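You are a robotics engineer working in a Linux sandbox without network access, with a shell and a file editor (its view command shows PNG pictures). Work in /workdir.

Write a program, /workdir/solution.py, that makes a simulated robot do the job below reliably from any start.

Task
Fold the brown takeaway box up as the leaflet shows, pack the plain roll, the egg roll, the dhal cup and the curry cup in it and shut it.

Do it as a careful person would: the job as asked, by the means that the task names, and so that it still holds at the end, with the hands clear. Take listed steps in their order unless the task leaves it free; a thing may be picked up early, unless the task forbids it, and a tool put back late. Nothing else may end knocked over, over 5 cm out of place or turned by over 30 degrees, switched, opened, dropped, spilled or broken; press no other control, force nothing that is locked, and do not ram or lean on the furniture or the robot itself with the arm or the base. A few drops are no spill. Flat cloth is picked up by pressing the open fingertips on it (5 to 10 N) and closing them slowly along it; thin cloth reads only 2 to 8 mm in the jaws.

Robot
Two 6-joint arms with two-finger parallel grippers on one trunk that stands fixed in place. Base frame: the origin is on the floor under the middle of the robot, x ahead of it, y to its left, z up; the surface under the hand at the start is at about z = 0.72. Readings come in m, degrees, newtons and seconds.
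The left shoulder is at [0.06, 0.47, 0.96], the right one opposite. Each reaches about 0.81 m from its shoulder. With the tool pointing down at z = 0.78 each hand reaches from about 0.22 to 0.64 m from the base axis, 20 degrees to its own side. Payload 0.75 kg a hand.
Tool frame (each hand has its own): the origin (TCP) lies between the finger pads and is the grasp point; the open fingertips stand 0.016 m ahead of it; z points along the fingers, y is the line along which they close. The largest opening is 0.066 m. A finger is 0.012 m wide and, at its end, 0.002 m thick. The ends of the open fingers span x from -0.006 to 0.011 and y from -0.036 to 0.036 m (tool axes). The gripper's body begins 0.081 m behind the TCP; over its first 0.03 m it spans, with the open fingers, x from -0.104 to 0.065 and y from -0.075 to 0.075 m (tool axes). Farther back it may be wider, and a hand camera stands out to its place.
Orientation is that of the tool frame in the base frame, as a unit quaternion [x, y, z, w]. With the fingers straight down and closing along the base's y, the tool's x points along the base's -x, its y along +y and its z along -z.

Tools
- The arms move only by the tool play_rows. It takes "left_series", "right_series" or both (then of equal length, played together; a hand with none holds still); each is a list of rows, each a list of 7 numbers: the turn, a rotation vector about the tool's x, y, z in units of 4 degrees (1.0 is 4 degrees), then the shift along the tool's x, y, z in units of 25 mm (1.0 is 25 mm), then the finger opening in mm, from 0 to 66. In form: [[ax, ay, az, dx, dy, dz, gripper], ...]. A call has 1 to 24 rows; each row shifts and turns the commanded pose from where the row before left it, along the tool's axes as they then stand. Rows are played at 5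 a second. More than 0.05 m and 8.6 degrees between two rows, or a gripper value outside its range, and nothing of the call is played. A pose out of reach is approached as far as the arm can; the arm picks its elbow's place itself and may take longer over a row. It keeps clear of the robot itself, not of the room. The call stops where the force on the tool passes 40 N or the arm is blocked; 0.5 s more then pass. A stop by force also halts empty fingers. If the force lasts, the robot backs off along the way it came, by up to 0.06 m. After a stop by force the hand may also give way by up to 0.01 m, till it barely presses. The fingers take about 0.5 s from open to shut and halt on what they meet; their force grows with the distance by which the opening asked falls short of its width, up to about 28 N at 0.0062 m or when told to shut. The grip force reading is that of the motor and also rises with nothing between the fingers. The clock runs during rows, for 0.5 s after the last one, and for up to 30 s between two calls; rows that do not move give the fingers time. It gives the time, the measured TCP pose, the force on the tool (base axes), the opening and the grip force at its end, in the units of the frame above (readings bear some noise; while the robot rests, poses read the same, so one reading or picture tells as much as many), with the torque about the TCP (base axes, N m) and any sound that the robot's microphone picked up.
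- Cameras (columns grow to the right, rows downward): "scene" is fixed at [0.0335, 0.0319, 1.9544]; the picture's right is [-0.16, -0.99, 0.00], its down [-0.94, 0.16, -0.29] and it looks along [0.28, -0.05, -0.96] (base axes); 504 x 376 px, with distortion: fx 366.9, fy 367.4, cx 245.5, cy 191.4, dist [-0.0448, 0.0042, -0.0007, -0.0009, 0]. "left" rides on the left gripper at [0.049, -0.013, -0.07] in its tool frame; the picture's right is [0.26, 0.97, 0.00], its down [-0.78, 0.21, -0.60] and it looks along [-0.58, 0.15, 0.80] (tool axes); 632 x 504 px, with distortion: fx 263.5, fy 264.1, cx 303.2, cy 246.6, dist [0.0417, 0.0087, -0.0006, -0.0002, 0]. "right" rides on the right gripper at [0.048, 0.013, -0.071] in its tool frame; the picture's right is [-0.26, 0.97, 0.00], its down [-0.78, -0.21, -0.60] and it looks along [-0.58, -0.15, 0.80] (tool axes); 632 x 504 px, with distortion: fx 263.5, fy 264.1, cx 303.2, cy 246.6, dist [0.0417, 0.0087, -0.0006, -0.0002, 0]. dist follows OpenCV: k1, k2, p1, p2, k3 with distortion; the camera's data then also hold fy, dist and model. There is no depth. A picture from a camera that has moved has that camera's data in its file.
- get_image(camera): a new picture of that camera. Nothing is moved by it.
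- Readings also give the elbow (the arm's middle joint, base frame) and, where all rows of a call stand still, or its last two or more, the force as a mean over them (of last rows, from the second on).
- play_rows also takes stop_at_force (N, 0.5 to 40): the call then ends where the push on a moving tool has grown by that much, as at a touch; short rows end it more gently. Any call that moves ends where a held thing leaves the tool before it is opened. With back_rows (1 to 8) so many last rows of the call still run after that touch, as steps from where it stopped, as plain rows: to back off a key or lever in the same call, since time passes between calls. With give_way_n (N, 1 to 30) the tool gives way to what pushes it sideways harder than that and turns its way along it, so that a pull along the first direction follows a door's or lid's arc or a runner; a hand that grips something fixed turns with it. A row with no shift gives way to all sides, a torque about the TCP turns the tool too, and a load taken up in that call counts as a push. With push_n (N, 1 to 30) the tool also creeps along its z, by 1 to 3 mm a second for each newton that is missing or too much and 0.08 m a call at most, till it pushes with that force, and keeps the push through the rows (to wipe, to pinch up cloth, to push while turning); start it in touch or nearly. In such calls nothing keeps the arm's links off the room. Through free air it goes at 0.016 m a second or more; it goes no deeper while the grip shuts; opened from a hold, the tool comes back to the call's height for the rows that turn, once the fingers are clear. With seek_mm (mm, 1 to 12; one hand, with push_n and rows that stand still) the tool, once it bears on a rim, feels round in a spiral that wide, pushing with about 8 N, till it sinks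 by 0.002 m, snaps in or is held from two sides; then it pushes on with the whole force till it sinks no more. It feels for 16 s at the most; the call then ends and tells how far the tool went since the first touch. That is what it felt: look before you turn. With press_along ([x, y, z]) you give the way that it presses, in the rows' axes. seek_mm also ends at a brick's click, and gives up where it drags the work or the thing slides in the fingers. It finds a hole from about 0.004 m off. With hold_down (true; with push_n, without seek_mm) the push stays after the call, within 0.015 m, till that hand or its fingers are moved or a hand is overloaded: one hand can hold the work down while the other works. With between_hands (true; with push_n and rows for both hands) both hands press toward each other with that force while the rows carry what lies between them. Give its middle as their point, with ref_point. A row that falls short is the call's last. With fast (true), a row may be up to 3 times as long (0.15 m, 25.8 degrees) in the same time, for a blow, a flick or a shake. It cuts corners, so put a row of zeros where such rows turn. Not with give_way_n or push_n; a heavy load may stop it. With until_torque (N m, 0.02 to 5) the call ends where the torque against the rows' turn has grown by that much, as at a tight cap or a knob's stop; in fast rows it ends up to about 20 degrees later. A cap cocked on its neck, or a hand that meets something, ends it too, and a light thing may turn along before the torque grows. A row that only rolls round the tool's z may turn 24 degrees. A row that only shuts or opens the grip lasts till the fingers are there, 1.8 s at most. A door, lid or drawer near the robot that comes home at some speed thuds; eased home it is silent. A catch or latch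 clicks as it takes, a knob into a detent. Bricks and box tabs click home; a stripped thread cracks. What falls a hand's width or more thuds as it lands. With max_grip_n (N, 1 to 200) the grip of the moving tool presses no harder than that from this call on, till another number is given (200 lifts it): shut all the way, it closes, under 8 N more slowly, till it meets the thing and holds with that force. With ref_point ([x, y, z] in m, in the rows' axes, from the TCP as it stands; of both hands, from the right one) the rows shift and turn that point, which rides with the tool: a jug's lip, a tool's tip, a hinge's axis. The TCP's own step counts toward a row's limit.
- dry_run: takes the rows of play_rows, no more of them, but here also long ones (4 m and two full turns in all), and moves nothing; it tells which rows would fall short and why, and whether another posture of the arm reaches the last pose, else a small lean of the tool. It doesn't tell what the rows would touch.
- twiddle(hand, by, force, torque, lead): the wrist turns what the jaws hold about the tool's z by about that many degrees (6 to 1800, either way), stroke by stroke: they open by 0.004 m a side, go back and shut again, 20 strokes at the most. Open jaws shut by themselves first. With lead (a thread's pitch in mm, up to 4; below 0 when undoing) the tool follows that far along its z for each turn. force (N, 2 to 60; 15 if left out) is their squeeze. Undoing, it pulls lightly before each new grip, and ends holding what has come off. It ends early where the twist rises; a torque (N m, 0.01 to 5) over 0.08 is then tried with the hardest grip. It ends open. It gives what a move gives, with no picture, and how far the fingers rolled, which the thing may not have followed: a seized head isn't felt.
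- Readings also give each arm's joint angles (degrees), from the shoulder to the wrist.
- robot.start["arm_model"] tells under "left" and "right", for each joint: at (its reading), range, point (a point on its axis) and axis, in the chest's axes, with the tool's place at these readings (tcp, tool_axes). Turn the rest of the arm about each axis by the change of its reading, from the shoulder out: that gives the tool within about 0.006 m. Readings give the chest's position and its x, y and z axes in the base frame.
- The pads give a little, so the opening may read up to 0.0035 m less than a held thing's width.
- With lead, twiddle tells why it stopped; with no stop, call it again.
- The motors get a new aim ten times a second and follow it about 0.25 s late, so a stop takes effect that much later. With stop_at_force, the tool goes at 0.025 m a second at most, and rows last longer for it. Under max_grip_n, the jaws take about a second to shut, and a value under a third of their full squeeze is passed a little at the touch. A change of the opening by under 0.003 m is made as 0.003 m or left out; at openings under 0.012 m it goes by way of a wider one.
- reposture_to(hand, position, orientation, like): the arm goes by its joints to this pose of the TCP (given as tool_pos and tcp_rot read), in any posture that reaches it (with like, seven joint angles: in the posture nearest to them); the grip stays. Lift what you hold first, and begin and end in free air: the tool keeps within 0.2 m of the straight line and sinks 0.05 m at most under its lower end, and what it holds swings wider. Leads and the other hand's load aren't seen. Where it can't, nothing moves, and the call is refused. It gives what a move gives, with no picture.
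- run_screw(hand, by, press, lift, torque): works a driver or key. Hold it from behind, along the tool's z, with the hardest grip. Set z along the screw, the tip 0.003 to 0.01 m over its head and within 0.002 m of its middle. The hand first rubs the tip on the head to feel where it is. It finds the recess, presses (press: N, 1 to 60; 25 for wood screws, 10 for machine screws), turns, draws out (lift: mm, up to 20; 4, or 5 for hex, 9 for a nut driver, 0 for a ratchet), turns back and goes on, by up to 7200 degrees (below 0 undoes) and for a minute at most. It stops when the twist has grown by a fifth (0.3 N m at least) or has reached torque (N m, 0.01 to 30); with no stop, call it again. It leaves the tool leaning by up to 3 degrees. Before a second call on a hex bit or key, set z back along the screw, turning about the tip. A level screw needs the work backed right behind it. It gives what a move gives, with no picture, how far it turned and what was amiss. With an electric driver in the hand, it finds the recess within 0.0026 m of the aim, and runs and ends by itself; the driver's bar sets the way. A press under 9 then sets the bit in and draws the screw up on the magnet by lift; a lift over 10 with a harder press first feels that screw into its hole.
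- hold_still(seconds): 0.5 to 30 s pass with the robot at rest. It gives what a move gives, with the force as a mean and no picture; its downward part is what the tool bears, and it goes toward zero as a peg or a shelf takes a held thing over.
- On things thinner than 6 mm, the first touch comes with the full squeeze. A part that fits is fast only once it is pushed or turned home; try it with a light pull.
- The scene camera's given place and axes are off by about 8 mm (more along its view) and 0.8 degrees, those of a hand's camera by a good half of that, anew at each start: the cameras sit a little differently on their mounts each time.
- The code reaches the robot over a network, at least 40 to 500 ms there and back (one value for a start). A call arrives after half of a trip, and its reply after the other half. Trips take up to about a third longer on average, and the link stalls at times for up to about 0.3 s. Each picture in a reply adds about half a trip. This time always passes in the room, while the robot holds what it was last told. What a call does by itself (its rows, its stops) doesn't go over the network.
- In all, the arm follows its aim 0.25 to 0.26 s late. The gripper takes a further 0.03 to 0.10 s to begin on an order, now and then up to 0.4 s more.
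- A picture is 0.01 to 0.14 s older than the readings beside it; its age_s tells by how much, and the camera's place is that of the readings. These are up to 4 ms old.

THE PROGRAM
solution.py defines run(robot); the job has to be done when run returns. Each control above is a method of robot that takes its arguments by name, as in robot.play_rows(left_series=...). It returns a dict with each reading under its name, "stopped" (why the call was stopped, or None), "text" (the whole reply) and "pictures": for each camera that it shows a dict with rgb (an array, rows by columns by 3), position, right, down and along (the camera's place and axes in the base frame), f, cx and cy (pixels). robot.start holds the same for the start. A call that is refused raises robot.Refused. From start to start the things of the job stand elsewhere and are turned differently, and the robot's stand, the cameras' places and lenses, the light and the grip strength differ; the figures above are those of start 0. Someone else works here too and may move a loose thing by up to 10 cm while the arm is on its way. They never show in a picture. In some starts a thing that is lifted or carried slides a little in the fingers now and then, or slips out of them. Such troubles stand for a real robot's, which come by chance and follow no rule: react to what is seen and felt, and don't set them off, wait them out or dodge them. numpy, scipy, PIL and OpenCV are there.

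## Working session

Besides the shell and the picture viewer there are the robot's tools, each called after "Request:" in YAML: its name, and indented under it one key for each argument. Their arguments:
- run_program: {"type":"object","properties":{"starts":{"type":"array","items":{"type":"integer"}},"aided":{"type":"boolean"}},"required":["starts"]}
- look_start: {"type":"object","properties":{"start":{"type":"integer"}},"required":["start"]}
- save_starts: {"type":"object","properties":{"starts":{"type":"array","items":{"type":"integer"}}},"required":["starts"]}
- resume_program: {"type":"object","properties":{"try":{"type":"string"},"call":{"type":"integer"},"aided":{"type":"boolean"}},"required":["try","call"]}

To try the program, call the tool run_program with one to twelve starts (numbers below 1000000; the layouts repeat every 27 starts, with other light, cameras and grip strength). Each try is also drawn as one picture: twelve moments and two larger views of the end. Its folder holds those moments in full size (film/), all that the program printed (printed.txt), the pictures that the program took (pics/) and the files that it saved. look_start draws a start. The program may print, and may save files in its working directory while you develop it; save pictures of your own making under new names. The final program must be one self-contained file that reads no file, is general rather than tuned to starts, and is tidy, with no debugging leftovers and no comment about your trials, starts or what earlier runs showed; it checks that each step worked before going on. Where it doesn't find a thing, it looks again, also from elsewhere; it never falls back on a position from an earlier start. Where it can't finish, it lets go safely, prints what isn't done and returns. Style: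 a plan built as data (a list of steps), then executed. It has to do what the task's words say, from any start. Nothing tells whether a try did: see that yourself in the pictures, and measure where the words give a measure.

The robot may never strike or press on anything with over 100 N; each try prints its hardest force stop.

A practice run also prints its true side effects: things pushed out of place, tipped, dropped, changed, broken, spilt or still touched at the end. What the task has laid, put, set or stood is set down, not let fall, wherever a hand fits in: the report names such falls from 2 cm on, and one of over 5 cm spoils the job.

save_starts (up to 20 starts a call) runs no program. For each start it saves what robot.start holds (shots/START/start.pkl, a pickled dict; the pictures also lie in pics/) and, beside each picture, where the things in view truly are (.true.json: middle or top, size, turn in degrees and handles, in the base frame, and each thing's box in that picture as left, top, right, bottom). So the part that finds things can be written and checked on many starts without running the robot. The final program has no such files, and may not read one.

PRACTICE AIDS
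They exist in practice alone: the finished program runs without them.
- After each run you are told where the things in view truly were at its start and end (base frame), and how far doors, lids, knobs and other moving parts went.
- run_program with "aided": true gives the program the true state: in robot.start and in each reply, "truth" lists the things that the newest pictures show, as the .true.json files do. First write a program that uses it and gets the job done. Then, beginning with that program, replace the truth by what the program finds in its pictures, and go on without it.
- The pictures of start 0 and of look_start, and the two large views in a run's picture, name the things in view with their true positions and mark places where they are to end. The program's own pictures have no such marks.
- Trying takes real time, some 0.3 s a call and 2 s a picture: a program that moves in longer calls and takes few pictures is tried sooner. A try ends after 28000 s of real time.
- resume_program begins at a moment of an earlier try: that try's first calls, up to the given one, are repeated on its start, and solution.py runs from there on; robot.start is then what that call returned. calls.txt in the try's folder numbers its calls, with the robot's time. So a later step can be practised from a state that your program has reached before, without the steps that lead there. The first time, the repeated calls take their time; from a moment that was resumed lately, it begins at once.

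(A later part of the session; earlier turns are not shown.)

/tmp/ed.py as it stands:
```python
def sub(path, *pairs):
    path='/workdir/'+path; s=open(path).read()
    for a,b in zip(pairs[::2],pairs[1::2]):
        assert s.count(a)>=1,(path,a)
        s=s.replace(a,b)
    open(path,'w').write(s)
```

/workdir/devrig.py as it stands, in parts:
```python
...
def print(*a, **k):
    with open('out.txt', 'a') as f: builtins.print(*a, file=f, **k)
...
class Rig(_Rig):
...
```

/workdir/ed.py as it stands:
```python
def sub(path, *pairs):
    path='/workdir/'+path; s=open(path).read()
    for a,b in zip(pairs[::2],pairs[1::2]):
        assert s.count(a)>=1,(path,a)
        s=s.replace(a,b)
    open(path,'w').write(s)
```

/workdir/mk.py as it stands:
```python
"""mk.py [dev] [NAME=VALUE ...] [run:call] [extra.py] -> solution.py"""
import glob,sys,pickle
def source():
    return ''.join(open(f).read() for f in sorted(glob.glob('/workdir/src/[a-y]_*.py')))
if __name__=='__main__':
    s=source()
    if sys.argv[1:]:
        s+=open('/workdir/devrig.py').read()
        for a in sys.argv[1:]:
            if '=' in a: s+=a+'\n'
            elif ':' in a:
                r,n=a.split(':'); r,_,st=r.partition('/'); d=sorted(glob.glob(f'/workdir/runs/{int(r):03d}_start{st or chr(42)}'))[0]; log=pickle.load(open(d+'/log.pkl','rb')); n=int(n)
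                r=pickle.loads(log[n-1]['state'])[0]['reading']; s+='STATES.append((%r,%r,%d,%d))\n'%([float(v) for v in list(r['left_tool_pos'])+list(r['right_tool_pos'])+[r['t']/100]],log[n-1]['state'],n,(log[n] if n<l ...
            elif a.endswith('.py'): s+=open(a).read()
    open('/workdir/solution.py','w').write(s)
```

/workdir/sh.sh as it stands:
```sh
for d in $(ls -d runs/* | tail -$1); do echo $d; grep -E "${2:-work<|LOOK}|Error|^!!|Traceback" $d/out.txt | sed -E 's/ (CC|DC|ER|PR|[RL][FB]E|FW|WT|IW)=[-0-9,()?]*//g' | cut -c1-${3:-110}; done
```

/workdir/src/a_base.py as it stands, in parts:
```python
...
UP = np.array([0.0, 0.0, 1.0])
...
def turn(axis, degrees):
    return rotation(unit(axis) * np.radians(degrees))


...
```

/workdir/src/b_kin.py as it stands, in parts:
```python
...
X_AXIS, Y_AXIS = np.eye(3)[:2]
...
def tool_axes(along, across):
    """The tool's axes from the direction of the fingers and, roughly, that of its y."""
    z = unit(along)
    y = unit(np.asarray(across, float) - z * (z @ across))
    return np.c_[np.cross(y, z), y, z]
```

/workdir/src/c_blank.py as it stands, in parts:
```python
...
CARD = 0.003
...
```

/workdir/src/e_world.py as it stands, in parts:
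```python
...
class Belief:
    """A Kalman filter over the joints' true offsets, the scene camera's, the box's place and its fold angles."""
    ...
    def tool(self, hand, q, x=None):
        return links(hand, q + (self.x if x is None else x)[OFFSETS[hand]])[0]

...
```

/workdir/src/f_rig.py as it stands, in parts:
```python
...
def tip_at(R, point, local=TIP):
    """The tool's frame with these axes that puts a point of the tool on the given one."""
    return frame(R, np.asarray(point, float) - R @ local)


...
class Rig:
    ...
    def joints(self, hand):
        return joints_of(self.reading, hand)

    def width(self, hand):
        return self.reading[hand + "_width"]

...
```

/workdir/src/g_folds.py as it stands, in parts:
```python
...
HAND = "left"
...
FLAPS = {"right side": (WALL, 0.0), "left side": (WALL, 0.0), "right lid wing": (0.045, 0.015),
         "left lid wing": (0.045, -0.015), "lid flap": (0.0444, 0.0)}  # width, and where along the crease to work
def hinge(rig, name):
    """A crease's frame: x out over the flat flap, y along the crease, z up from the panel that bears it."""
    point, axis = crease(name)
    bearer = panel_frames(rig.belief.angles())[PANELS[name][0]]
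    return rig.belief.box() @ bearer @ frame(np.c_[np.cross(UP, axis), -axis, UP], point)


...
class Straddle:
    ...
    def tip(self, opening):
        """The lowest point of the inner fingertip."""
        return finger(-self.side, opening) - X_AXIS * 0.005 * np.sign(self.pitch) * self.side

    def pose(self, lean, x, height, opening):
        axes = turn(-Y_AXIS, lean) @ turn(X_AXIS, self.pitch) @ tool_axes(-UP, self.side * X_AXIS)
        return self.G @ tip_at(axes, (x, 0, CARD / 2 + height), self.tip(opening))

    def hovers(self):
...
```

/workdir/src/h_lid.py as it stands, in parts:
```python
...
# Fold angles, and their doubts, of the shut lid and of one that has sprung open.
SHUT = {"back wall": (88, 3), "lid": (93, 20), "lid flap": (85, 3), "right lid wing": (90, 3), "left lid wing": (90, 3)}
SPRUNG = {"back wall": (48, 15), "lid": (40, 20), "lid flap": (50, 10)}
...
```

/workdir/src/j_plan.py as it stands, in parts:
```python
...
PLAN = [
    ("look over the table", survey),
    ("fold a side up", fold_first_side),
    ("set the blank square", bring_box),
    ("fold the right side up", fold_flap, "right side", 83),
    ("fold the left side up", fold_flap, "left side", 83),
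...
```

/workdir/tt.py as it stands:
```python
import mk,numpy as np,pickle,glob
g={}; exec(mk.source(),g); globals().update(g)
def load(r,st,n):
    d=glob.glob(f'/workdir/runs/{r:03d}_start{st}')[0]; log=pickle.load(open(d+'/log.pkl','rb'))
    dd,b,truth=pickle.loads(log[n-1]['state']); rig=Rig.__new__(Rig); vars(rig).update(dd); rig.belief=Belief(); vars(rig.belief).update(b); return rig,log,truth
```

```bash
cd /workdir; bash sh.sh 1 "touch|work<|LOOK"; cat src/b_kin.py | sed -n 1,40p
```

```text
runs/087_start66
#381 touch_down<land l 115,228,11 e0,0,0 F-7,0,3 w59.1/0 | box=403,208,0 LS=89 RS=89
#382 touch_down<land l 116,229,3 e1,-1,0 F-4,1,17 w58.4/0 |
#383 work<stroke l 109,225,2 e-2,-6,0 F4,1,14 w38.4/6 | box=401,206,2
#384 work<stroke l 108,225,2 e1,-5,-1 F13,1,24 w38.0/10 |
#385 work<stroke l 97,224,8 e-8,-6,-2 F11,-2,31 w30.6/0 | box=400,203,3
#386 work<stroke l 115,223,3 e-6,-7,-2 F-16,0,26 w63.9/0 | box=423,206,2
#388 LOOK l m0.84 at 427,207,2 err 3,-1,-0.4 RLW=-4(-0)
#389 touch_down<land l 114,230,11 e0,0,0 F-5,1,3 w60.3/0 |
#390 touch_down<land l 115,230,3 e0,0,0 F-6,1,18 w59.3/0 |
#391 work<stroke l 112,226,2 e1,-5,0 F5,-1,14 w39.8/7 |
#392 work<stroke l 111,225,2 e3,-5,-1 F16,0,23 w39.8/6 | box=422,207,3
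#393 work<stroke l 91,224,16 e-7,-6,-4 F3,-4,24 w31.5/0 | box=422,203,5 RLW=4
#394 work<stroke l 113,225,16 e-5,-5,-1 F-11,-1,26 w65.1/0 | box=420,205,4
#396 LOOK l m0.86 at 423,208,4 err 3,0,-0.1 RLW=6(12)


# ---------------------------------------------------------------- the arms' geometry

SHOULDERS = {"left": np.array([0.06, 0.47, 0.96]), "right": np.array([0.06, -0.47, 0.96])}
UPPER_ARM, FOREARM, HAND_LENGTH = np.array([0.06, 0.0, 0.3]), 0.3, 0.2
# The ranges keep the elbow and the wrist bent.
JOINT_RANGES = np.radians([[-175, 175], [-104, 70], [20, 178], [-175, 175], [4, 126], [-175, 175]])
HAND_TO_TOOL = np.array([[0.0, 0, 1], [0, 1, 0], [-1, 0, 0]])
X_AXIS, Y_AXIS = np.eye(3)[:2]


def joints_of(reading, hand):
    """The six joint angles in radians, counted alike for both arms."""
    q = np.radians(np.delete(reading[hand + "_joint angles"], 2))
    return q * ([-1, 1, 1, -1, 1, -1] if hand == "left" else 1)


def links(hand, q):
    """The tool's frame, and a point and the direction of each joint's axis."""
    steps = [(SHOULDERS[hand], UP, q[0]), (np.zeros(3), Y_AXIS, q[1]), (UPPER_ARM, Y_AXIS, q[2] - np.pi / 2),
             (FOREARM * X_AXIS, X_AXIS, q[3]), (np.zeros(3), Y_AXIS, q[4]), (np.zeros(3), X_AXIS, q[5])]
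    R, p, points, axes = np.eye(3), np.zeros(3), [], []
    for offset, axis, angle in steps:
        p = p + R @ offset
        points.append(p)
        axes.append(R @ axis)
        R = R @ rotation(axis * angle)
    return frame(R @ HAND_TO_TOOL, p + R[:, 0] * HAND_LENGTH), np.array(points), np.array(axes)


def jacobian(hand, q):
    T, points, axes = links(hand, q)
    return np.vstack([np.cross(axes, T[:3, 3] - points).T, axes.T])


def solve_joints(hand, T, near):
    """The joint angles for a tool frame that lie nearest to those given, or None beyond the reach."""
    wrist = T[:3, 3] - HAND_LENGTH * T[:3, 2] - SHOULDERS[hand]
    out, upper = np.hypot(wrist[0], wrist[1]), np.linalg.norm(UPPER_ARM)
```

```bash
cd /workdir; cat > a_.py <<'E'
import glob,re,pickle
from tt import *
rows=[]
def mkrig(e):
    dd,b,t=pickle.loads(e['state']); rig=Rig.__new__(Rig); vars(rig).update(dd); rig.belief=Belief(); vars(rig.belief).update(b); return rig
for r in (78,79,81):
  for d in sorted(glob.glob(f'runs/{r:03d}_start*'),key=lambda d:int(d.split('start')[1])):
    log=pickle.load(open(d+'/log.pkl','rb')); seen=set()
    for k,e in enumerate(log):
        if e.get('tag')=='leave<stroke' and e['step'] not in seen and all(log[k-j].get('tag')=='work<stroke' for j in (1,2,3,4)) and log[k-5]['tag'].startswith('touch'):
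            seen.add(e['step']); R=[mkrig(log[k-j]) for j in (5,4,3,2)]; rig=R[0]
            names=[n for n in FLAPS]; name=min(names,key=lambda n:np.linalg.norm(hinge(rig,n)[:3,3]-rig.tool(HAND)[:3,3]))
            G=hinge(rig,name); out=[]
            for q in R:
                A=G[:3,:3].T@q.tool(HAND)[:3,:3]; side=np.sign(A[0,1]); out.append((np.degrees(np.arcsin(A[2,1]*side)),np.degrees(np.arcsin(A[1,2])),np.degrees(np.arcsin(A[1,1]*side)),side))
            fail=R[2].width(HAND)-R[3].width(HAND)>.01
            rows.append((name,round(out[0][1]/10)*10,out[0][3],fail,d[5:].replace('_start','/'),[round(o[0],1) for o in out],round(out[2][2],1),np.degrees(R[2].joints(HAND)).round()))
pickle.dump(rows,open('/tmp/st.pkl','wb'))
from collections import Counter
c=Counter(x[:4] for x in rows)
for k in sorted({x[:3] for x in rows}): print(k,'ok',c[k+(False,)],'fail',c[k+(True,)])
for x in sorted(rows,key=lambda x:x[:4]):
    if x[0]=='right lid wing' or x[3]: print(x[0][:7]+x[0][-4:],x[1],int(x[2]),'FAIL' if x[3] else '',x[4],*x[5],'yaw',x[6],*x[7].astype(int))
E
python3 a_.py
```

```text
('left lid wing', -10, np.float64(1.0)) ok 3 fail 0
('left lid wing', 0, np.float64(1.0)) ok 17 fail 1
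('left lid wing', 10, np.float64(1.0)) ok 12 fail 0
('left side', 0, np.float64(-1.0)) ok 1 fail 0
('left side', 0, np.float64(1.0)) ok 20 fail 1
('left side', 10, np.float64(1.0)) ok 2 fail 0
('left side', 20, np.float64(-1.0)) ok 1 fail 0
('left side', 20, np.float64(1.0)) ok 9 fail 0
('lid flap', 0, np.float64(1.0)) ok 29 fail 3
('right lid wing', -20, np.float64(-1.0)) ok 1 fail 0
('right lid wing', 20, np.float64(1.0)) ok 18 fail 14
('right side', 0, np.float64(1.0)) ok 15 fail 3
('right side', 10, np.float64(1.0)) ok 12 fail 0
('right side', 20, np.float64(1.0)) ok 4 fail 1
left liwing 0 1 FAIL 081/51 -2.2 -2.9 -2.7 15.0 yaw -0.3 23 23 134 -3 20 -64
left siside 0 1 FAIL 081/51 -2.5 -2.9 -2.0 15.0 yaw 0.1 -24 22 136 0 20 -97
lid flaflap 0 1 FAIL 078/43 -2.1 -2.3 -1.8 15.4 yaw -0.4 9 36 104 -5 43 6
lid flaflap 0 1 FAIL 079/29 -1.7 -2.0 -1.6 15.8 yaw -0.6 14 35 106 -6 38 11
lid flaflap 0 1 FAIL 081/55 -1.8 -2.2 -1.7 15.7 yaw -0.6 9 35 107 -7 38 11
right lwing -20 -1  081/51 -1.7 -1.9 -1.9 16.3 yaw -1.3 19 49 79 -19 61 -60
right lwing 20 1  078/33 -2.0 -2.1 -1.5 16.5 yaw 1.3 -11 45 87 17 58 63
right lwing 20 1  078/41 -1.9 -2.2 -2.0 16.8 yaw 1.4 -8 46 86 22 53 66
right lwing 20 1  078/43 -1.8 -2.1 -1.7 16.4 yaw 1.5 -12 46 86 19 59 57
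right lwing 20 1  078/46 -2.1 -2.5 -1.7 16.3 yaw 0.9 -12 46 86 18 56 65
right lwing 20 1  079/29 -1.9 -2.3 -2.1 16.5 yaw 1.5 -8 46 86 18 55 63
right lwing 20 1  079/32 -2.0 -2.3 -1.7 16.7 yaw 1.0 0 45 88 22 52 76
right lwing 20 1  079/40 -2.0 -2.3 -1.8 16.8 yaw 1.5 -3 53 71 21 60 71
right lwing 20 1  079/42 -2.0 -2.3 -1.9 16.7 yaw 1.4 -8 45 88 21 54 67
right lwing 20 1  079/49 -2.0 -2.4 -2.0 16.0 yaw 1.8 -12 46 85 20 56 62
right lwing 20 1  079/50 -1.9 -2.4 -1.8 16.7 yaw 1.6 -10 46 87 25 53 64
right lwing 20 1  081/55 -2.0 -2.4 -2.2 16.3 yaw 1.1 -12 46 87 17 56 62
right lwing 20 1  081/56 -1.4 -2.0 -1.8 16.6 yaw 1.4 -8 45 88 18 54 62
right lwing 20 1  081/61 -2.0 -2.8 -2.3 16.0 yaw 1.9 -14 44 89 21 56 58
right lwing 20 1  081/63 -1.5 -1.8 -1.8 16.7 yaw 1.3 -6 45 88 24 54 67
right lwing 20 1  081/64 -1.9 -2.4 -1.9 16.6 yaw 1.9 -14 45 87 24 57 60
right lwing 20 1  081/67 -2.2 -2.4 -1.9 16.4 yaw 1.5 -3 53 71 21 61 71
right lwing 20 1  081/68 -1.8 -2.3 -1.7 17.0 yaw 1.6 -8 46 86 22 53 66
right lwing 20 1  081/69 -1.9 -2.3 -2.0 16.7 yaw 1.4 -7 45 87 22 55 67
right lwing 20 1 FAIL 078/30 -1.5 -1.9 -1.5 15.8 yaw 2.4 -4 44 89 28 54 70
right lwing 20 1 FAIL 078/35 -2.0 -2.2 -1.9 15.3 yaw 2.0 -11 46 85 24 55 63
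right lwing 20 1 FAIL 078/36 -1.8 -1.8 -1.6 15.6 yaw 1.9 -6 45 88 24 54 66
right lwing 20 1 FAIL 078/38 -1.7 -1.9 -1.5 15.8 yaw 1.8 -7 46 87 23 55 65
right lwing 20 1 FAIL 078/39 -1.9 -2.2 -1.9 15.7 yaw 2.0 -14 47 83 22 59 62
right lwing 20 1 FAIL 078/48 -2.0 -2.2 -1.5 15.4 yaw 2.0 -5 45 87 26 51 71
right lwing 20 1 FAIL 079/27 -2.1 -2.3 -2.2 15.6 yaw 1.9 -3 45 87 23 53 72
right lwing 20 1 FAIL 079/34 -1.8 -2.3 -1.8 15.5 yaw 1.6 -13 47 84 22 57 61
right lwing 20 1 FAIL 079/37 -2.0 -2.4 -1.9 15.7 yaw 1.7 -14 45 88 24 56 60
right lwing 20 1 FAIL 079/44 -1.8 -2.4 -2.2 15.3 yaw 2.5 -13 46 86 24 59 59
right lwing 20 1 FAIL 079/45 -1.5 -1.7 -1.6 15.9 yaw 2.3 -5 45 88 25 55 68
right lwing 20 1 FAIL 079/47 -2.1 -2.2 -1.6 15.8 yaw 1.9 -9 46 86 24 55 66
right lwing 20 1 FAIL 081/65 -1.6 -2.2 -2.1 15.7 yaw 2.0 -7 46 86 22 56 64
right lwing 20 1 FAIL 081/66 -1.9 -2.5 -1.7 15.4 yaw 2.5 -13 45 88 22 57 61
right sside 0 1 FAIL 078/28 -1.9 -2.0 -1.8 15.6 yaw -0.8 -19 42 90 -6 48 39
right sside 0 1 FAIL 078/43 -1.1 -1.8 -1.6 15.1 yaw 0.0 -25 53 67 -3 63 59
right sside 0 1 FAIL 079/42 -1.6 -2.2 -1.8 15.0 yaw -0.1 -25 46 83 -3 52 56
right sside 20 1 FAIL 078/30 -1.7 -2.2 -1.9 15.4 yaw 2.9 -38 49 78 26 59 75
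```

```bash
cd /workdir; python3 - <<'E'
from ed import sub
sub('src/g_folds.py','''        axes = turn(-Y_AXIS, lean) @ turn(X_AXIS, self.pitch) @ tool_axes(-UP, self.side * X_AXIS)
        return self.G @ tip_at(axes, (x, 0, CARD / 2 + height), self.tip(opening))
''','''        twist = turn(UP, -self.pitch / 4)  # so the outer fingertip meets the flap's edge with its lowest corner
        axes = turn(-Y_AXIS, lean) @ twist @ turn(X_AXIS, self.pitch) @ tool_axes(-UP, self.side * X_AXIS)
        return self.G @ tip_at(axes, (x, 0, CARD / 2 + height), self.tip(opening))
''')
E
cat > x_wing.py <<'E'
def test(rig):
    PLAN[0][1](rig, *PLAN[0][2:])
E
python3 mk.py dev 79/47:373 81/66:380 79/42:29 x_wing.py && python3 -c "import solution"
```

```text
/workdir/runs/079_start47 373,17))
/workdir/runs/081_start66 380,17))
/workdir/runs/079_start42 ',29,1))
```

Request:
resume_program:
  try: "081_start66"
  call: 380
  aided: true

```text
start 66: the program ran to its end; ended at 961 s after 52 calls; force stops 0; side effects: none; picture: runs/088_start66/film.png
truly, at the start (base frame, m): brown takeaway box middle [0.384, 0.166, 0.721], turned -10.0 degrees; plain roll middle [0.425, -0.055, 0.734], turned 85.0 degrees; brown takeaway box inside top [0.384, 0.168, 0.723], turned -10.0 degrees; egg roll middle [0.567, -0.107, 0.733], turned 73.0 degrees; dhal cup middle [0.344, -0.146, 0.734], turned -123.0 degrees; curry cup middle [0.453, -0.131, 0.734], turned 146.0 degrees; brown takeaway box left side middle [0.263, 0.188, 0.721], turned to -0.0 degrees (shut 90.0, open 0.0); folded orange t-shirt middle [0.469, -0.372, 0.749], turned -89.0 degrees; brown takeaway box front wall middle [0.365, 0.059, 0.721], turned to -0.0 degrees (shut 90.0, open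 0.0); brown takeaway box left front ear middle [0.244, 0.082, 0.722], turned to -0.0 degrees (shut 90.0, open 0.0); brown takeaway box wall top middle [0.359, 0.03, 0.721], turned to -0.0 degrees (shut 90.0, open 0.0); folded orange t-shirt middle [0.476, -0.369, 0.729], turned -91.0 degrees; brown takeaway box inner wall middle [0.354, 0.001, 0.721], turned to -0.0 degrees (shut 90.0, open 0.0); brown takeaway box back wall middle [0.403, 0.273, 0.721], turned to -0.0 degrees (shut 90.0, open 0.0); brown takeaway box left back ear middle [0.282, 0.294, 0.721], turned to 0.0 degrees (shut 90.0, open 0.0); brown takeaway box right side middle [0.505, 0.144, 0.721], turned to 0.0 degrees (shut 90.0, open 0.0)
truly, at the end (base frame, m): brown takeaway box middle [0.391, 0.201, 0.722], turned 3.0 degrees; plain roll middle [0.425, -0.056, 0.733], turned 85.0 degrees; brown takeaway box inside top [0.391, 0.203, 0.723], turned 3.0 degrees; egg roll middle [0.567, -0.107, 0.733], turned 73.0 degrees; dhal cup middle [0.344, -0.146, 0.734], turned -123.0 degrees; curry cup middle [0.453, -0.131, 0.734], turned 146.0 degrees; brown takeaway box left back ear middle [0.319, 0.277, 0.749], turned to 87.9 degrees (shut 90.0, open 0.0); brown takeaway box wall top middle [0.395, 0.123, 0.775], turned to 81.0 degrees (shut 90.0, open 0.0); brown takeaway box left side middle [0.294, 0.196, 0.748], turned to 88.8 degrees (shut 90.0, open 0.0); brown takeaway box right back ear middle [0.455, 0.282, 0.749], turned to 90.6 degrees (shut 90.0, open 0.0); brown takeaway box inner wall middle [0.395, 0.127, 0.749], turned to 98.1 degrees (shut 90.0, open 0.0); brown takeaway box front wall middle [0.395, 0.119, 0.748], turned to 89.5 degrees (shut 90.0, open 0.0); brown takeaway box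 left front ear middle [0.327, 0.119, 0.749], turned to 89.6 degrees (shut 90.0, open 0.0); brown takeaway box back wall middle [0.385, 0.309, 0.722], turned to -0.0 degrees (shut 90.0, open 0.0); brown takeaway box right side middle [0.488, 0.206, 0.748], turned to 88.8 degrees (shut 90.0, open 0.0); brown takeaway box lid middle [0.38, 0.412, 0.721], turned to 0.0 degrees (shut 90.0, open 0.0)
truly, parts that move: brown takeaway box left side turns from 90 (shut) to 0 (open) degrees: -0 at the start, -0 to 88.8 on the way, 88.8 at the end; brown takeaway box front wall turns from 90 (shut) to 0 (open) degrees: -0 at the start, -0 to 89.5 on the way, 89.5 at the end; brown takeaway box left front ear turns from 90 (shut) to 0 (open) degrees: -0 at the start, -0 to 89.6 on the way, 89.6 at the end; brown takeaway box wall top turns from 90 (shut) to 0 (open) degrees: -0 at the start, -0 to 81 on the way, 81 at the end; brown takeaway box inner wall turns from 90 (shut) to 0 (open) degrees: -0 at the start, -0 to 98.1 on the way, 98.1 at the end; brown takeaway box back wall turns from 90 (shut) to 0 (open) degrees: -0 at the start, -0.1 to -0 on the way, -0 at the end; brown takeaway box left back ear turns from 90 (shut) to 0 (open) degrees: 0 at the start, 0 to 87.9 on the way, 87.9 at the end; brown takeaway box right side turns from 90 (shut) to 0 (open) degrees: 0 at the start, 0 to 88.8 on the way, 88.8 at the end
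```

Request:
resume_program:
  try: "079_start47"
  call: 373
  aided: true

```text
start 47: the program ran to its end; ended at 987 s after 58 calls; force stops 0; side effects: none; picture: runs/089_start47/film.png
truly, at the start (base frame, m): brown takeaway box middle [0.396, 0.225, 0.721], turned 22.0 degrees; plain roll middle [0.481, 0.006, 0.733], turned -90.0 degrees; brown takeaway box inside top [0.396, 0.227, 0.723], turned 22.0 degrees; egg roll middle [0.53, -0.081, 0.733], turned -97.0 degrees; dhal cup middle [0.423, -0.098, 0.734], turned 15.0 degrees; curry cup middle [0.316, -0.016, 0.734], turned 175.0 degrees; brown takeaway box back wall middle [0.356, 0.326, 0.721], turned to -0.0 degrees (shut 90.0, open 0.0); brown takeaway box right side middle [0.511, 0.271, 0.721], turned to 0.0 degrees (shut 90.0, open 0.0); brown takeaway box right back ear middle [0.471, 0.371, 0.721], turned to 0.0 degrees (shut 90.0, open 0.0); brown takeaway box front wall middle [0.436, 0.125, 0.721], turned to -0.0 degrees (shut 90.0, open 0.0); brown takeaway box left side middle [0.282, 0.18, 0.721], turned to 0.0 degrees (shut 90.0, open 0.0); brown takeaway box lid middle [0.318, 0.422, 0.721], turned to -0.0 degrees (shut 90.0, open 0.0); brown takeaway box left back ear middle [0.242, 0.28, 0.721], turned to 0.0 degrees (shut 90.0, open 0.0); brown takeaway box right front ear middle [0.55, 0.171, 0.721], turned to -0.0 degrees (shut 90.0, open 0.0); brown takeaway box right lid wing middle [0.422, 0.466, 0.721], turned to 0.0 degrees (shut 90.0, open 0.0); brown takeaway box wall top middle [0.447, 0.097, 0.721], turned to -0.0 degrees (shut 90.0, open 0.0)
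truly, at the end (base frame, m): brown takeaway box middle [0.404, 0.233, 0.722], turned 3.0 degrees; plain roll middle [0.482, 0.005, 0.733], turned -90.0 degrees; brown takeaway box inside top [0.404, 0.235, 0.723], turned 3.0 degrees; egg roll middle [0.53, -0.081, 0.733], turned -97.0 degrees; dhal cup middle [0.423, -0.098, 0.734], turned 15.0 degrees; curry cup middle [0.316, -0.016, 0.734], turned 175.0 degrees; brown takeaway box right lid wing middle [0.482, 0.452, 0.742], turned to 94.3 degrees (shut 90.0, open 0.0); brown takeaway box lid middle [0.392, 0.444, 0.721], turned to 0.0 degrees (shut 90.0, open 0.0); brown takeaway box right back ear middle [0.467, 0.315, 0.749], turned to 90.1 degrees (shut 90.0, open 0.0); brown takeaway box lid flap middle [0.387, 0.542, 0.722], turned to 0.1 degrees (shut 90.0, open 0.0); brown takeaway box back wall middle [0.398, 0.341, 0.722], turned to -0.0 degrees (shut 90.0, open 0.0); brown takeaway box left back ear middle [0.332, 0.31, 0.749], turned to 84.8 degrees (shut 90.0, open 0.0); brown takeaway box left lid wing middle [0.28, 0.441, 0.722], turned to 0.0 degrees (shut 90.0, open 0.0); brown takeaway box right side middle [0.501, 0.238, 0.748], turned to 88.8 degrees (shut 90.0, open 0.0); blue tub lid middle [0.395, 0.71, 0.736], turned 0.0 degrees; brown takeaway box left side middle [0.307, 0.228, 0.748], turned to 88.8 degrees (shut 90.0, open 0.0)
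truly, parts that move: brown takeaway box back wall turns from 90 (shut) to 0 (open) degrees: -0 at the start, -0.1 to -0 on the way, -0 at the end; brown takeaway box right side turns from 90 (shut) to 0 (open) degrees: 0 at the start, 0 to 88.9 on the way, 88.8 at the end; brown takeaway box right back ear turns from 90 (shut) to 0 (open) degrees: 0 at the start, 0 to 90.2 on the way, 90.1 at the end; brown takeaway box front wall turns from 90 (shut) to 0 (open) degrees: -0 at the start, -0 to 89.5 on the way, 89.5 at the end; brown takeaway box left side turns from 90 (shut) to 0 (open) degrees: 0 at the start, 0 to 88.9 on the way, 88.8 at the end; brown takeaway box lid turns from 90 (shut) to 0 (open) degrees: -0 at the start, -0 to 0.1 on the way, 0 at the end; brown takeaway box left back ear turns from 90 (shut) to 0 (open) degrees: 0 at the start, 0 to 84.8 on the way, 84.8 at the end; brown takeaway box right front ear turns from 90 (shut) to 0 (open) degrees: -0 at the start, -0 to -0 on the way, -0 at the end
```

```bash
cd /workdir; bash sh.sh 2 "work<.*RLW|work<stroke.*/0 \| box|LOOK"
```

```text
runs/088_start66
#382 LOOK l m0.90 at 407,207,0 err 4,-1,0.1
#387 work<stroke l 104,229,11 e-6,1,-1 F15,1,29 w50.1/13 | box=404,204,2 RLW=22
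#388 work<stroke l 112,226,2 e-7,-1,-2 F-9,2,27 w66.0/0 | box=401,204,1 RLW=5
#390 LOOK l m0.85 at 405,204,1 err 4,0,0.1 RLW=-1(5)
#395 work<stroke l 94,225,22 e-5,-2,-3 F6,-1,27 w40.7/14 | box=400,200,3 RLW=62
#396 work<stroke l 114,225,17 e-2,-2,0 F-6,1,25 w64.6/0 | RLW=28
#398 LOOK l m0.84 BAD at 403,201,3 err 3,1,-0.1 RLW=29(28)
#400 LOOK l m0.85 at 404,198,3 err 4,-2,-0.0 RLW=33(28)?
#400 LOOK l m0.81 at 405,200,3 err 5,0,0.0 RLW=29(28)
#402 LOOK l m0.87 at 405,200,3 err 5,0,0.1
#405 work<stroke l 101,229,3 e-8,1,-1 F0,2,20 w33.6/5 | RLW=47
#406 work<stroke l 98,229,3 e-8,0,-2 F6,1,20 w28.3/6 | RLW=56
#407 work<stroke l 90,227,13 e-9,-1,-3 F0,0,28 w25.3/0 | RLW=103
#408 work<stroke l 114,225,13 e-6,-2,-1 F-9,2,27 w65.8/0 | box=398,200,3 RLW=53
#410 LOOK l m0.81 BAD at 402,200,3 err 4,0,-0.1 RLW=54(53)
#412 LOOK l m0.86 at 402,198,3 err 4,-2,-0.0 RLW=41(53)?
#412 LOOK l m0.81 at 402,200,3 err 4,0,-0.0 RLW=54(53)
#414 LOOK l m0.83 at 402,200,3 err 4,0,0.0
#417 work<draw l 87,229,5 e-1,-1,-1 F2,0,16 w3.7/2 | box=394,200,3 RLW=115
#419 work<draw l 101,227,3 e-1,-1,-1 F-5,0,11 w29.9/0 | RLW=66
#422 LOOK l m0.87 at 397,200,3 err 4,-1,-0.5 RLW=67(66)
#425 work<draw l 58,227,8 e-1,-2,-1 F3,-1,24 w12.9/0 | RLW=160
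#427 work<draw l 75,227,3 e-2,-1,-1 F-5,1,11 w44.9/0 | box=391,201,3 RLW=94
#430 LOOK l m0.81 BAD at 394,201,3 err 3,0,-0.4 RLW=94(94)
#432 LOOK l m0.88 at 395,199,3 err 4,-2,-0.2 RLW=92(94)?
#432 LOOK l m0.78 at 395,200,3 err 4,-1,-0.2 RLW=94(94)
runs/089_start47
#375 LOOK l m0.87 at 414,236,0 err -1,-3,0.3
#380 work<stroke l 105,228,10 e-5,0,-1 F13,1,28 w48.8/13 | box=415,236,1 RLW=22
#381 work<stroke l 114,226,2 e-6,-1,-2 F-9,2,26 w65.9/0 | box=413,236,1 RLW=5
#383 LOOK l m0.82 BAD at 411,234,1 err -2,-2,-0.1 RLW=-1(5)
#385 LOOK l m0.84 at 410,231,1 err -3,-5,-0.0 RLW=6(5)?
#385 LOOK l m0.83 at 412,234,1 err -1,-2,-0.2 RLW=0(5)
#387 LOOK l m0.84 at 412,235,1 err -1,-1,-0.2 RLW=-0(5)
#392 work<stroke l 95,228,22 e-4,1,-4 F9,0,23 w40.3/14 | box=412,233,3 RLW=62
#393 work<stroke l 114,228,17 e-1,1,-1 F-5,1,22 w64.8/0 | RLW=27
#395 LOOK l m0.83 BAD at 411,231,3 err -1,-2,-0.4 RLW=28(27)
#397 LOOK l m0.84 at 411,230,3 err -1,-3,-0.3 RLW=30(27)?
#397 LOOK l m0.86 at 411,231,3 err -1,-2,-0.2 RLW=23(27)
#399 LOOK l m0.83 at 411,231,3 err -1,-2,-0.2
#402 work<stroke l 103,229,4 e-7,1,-1 F2,2,20 w35.2/6 | RLW=43
#403 work<stroke l 101,229,4 e-5,0,-1 F8,2,21 w30.7/3 | RLW=51
#404 work<stroke l 92,228,15 e-7,-1,-3 F-4,-1,33 w28.1/0 | RLW=99
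#405 work<stroke l 115,226,14 e-4,-1,-1 F-8,0,26 w65.5/0 | box=409,232,3 RLW=51
#407 LOOK l m0.80 BAD at 408,230,3 err -2,-2,-0.4 RLW=52(51)
#409 LOOK l m0.83 at 408,228,3 err -2,-4,-0.1 RLW=35(51)?
#409 LOOK l m0.87 at 408,230,3 err -2,-2,-0.1 RLW=50(51)
#411 LOOK l m0.83 at 408,230,3 err -2,-2,-0.1
#414 work<draw l 89,229,6 e0,-1,0 F3,-1,14 w3.7/2 | box=407,232,3 RLW=115
#416 work<draw l 102,228,5 e0,0,0 F-4,0,7 w30.0/0 | box=405,232,3 RLW=66
#419 LOOK l m0.79 BAD at 404,230,2 err -1,-2,-0.5 RLW=67(66)
#421 LOOK l m0.85 at 404,228,3 err -1,-4,-0.2 RLW=68(66)?
#421 LOOK l m0.74 at 403,230,3 err -2,-2,-0.3 RLW=67(66)
#423 LOOK l m0.80 at 403,230,3 err -2,-2,-0.3
#426 work<draw l 61,229,11 e2,-1,0 F6,0,17 w12.6/0 | RLW=159
#428 work<draw l 77,227,6 e1,-1,1 F-3,0,9 w44.0/0 | RLW=94
#431 LOOK l m0.87 at 402,231,3 err -2,-2,0.1 RLW=95(94)
```

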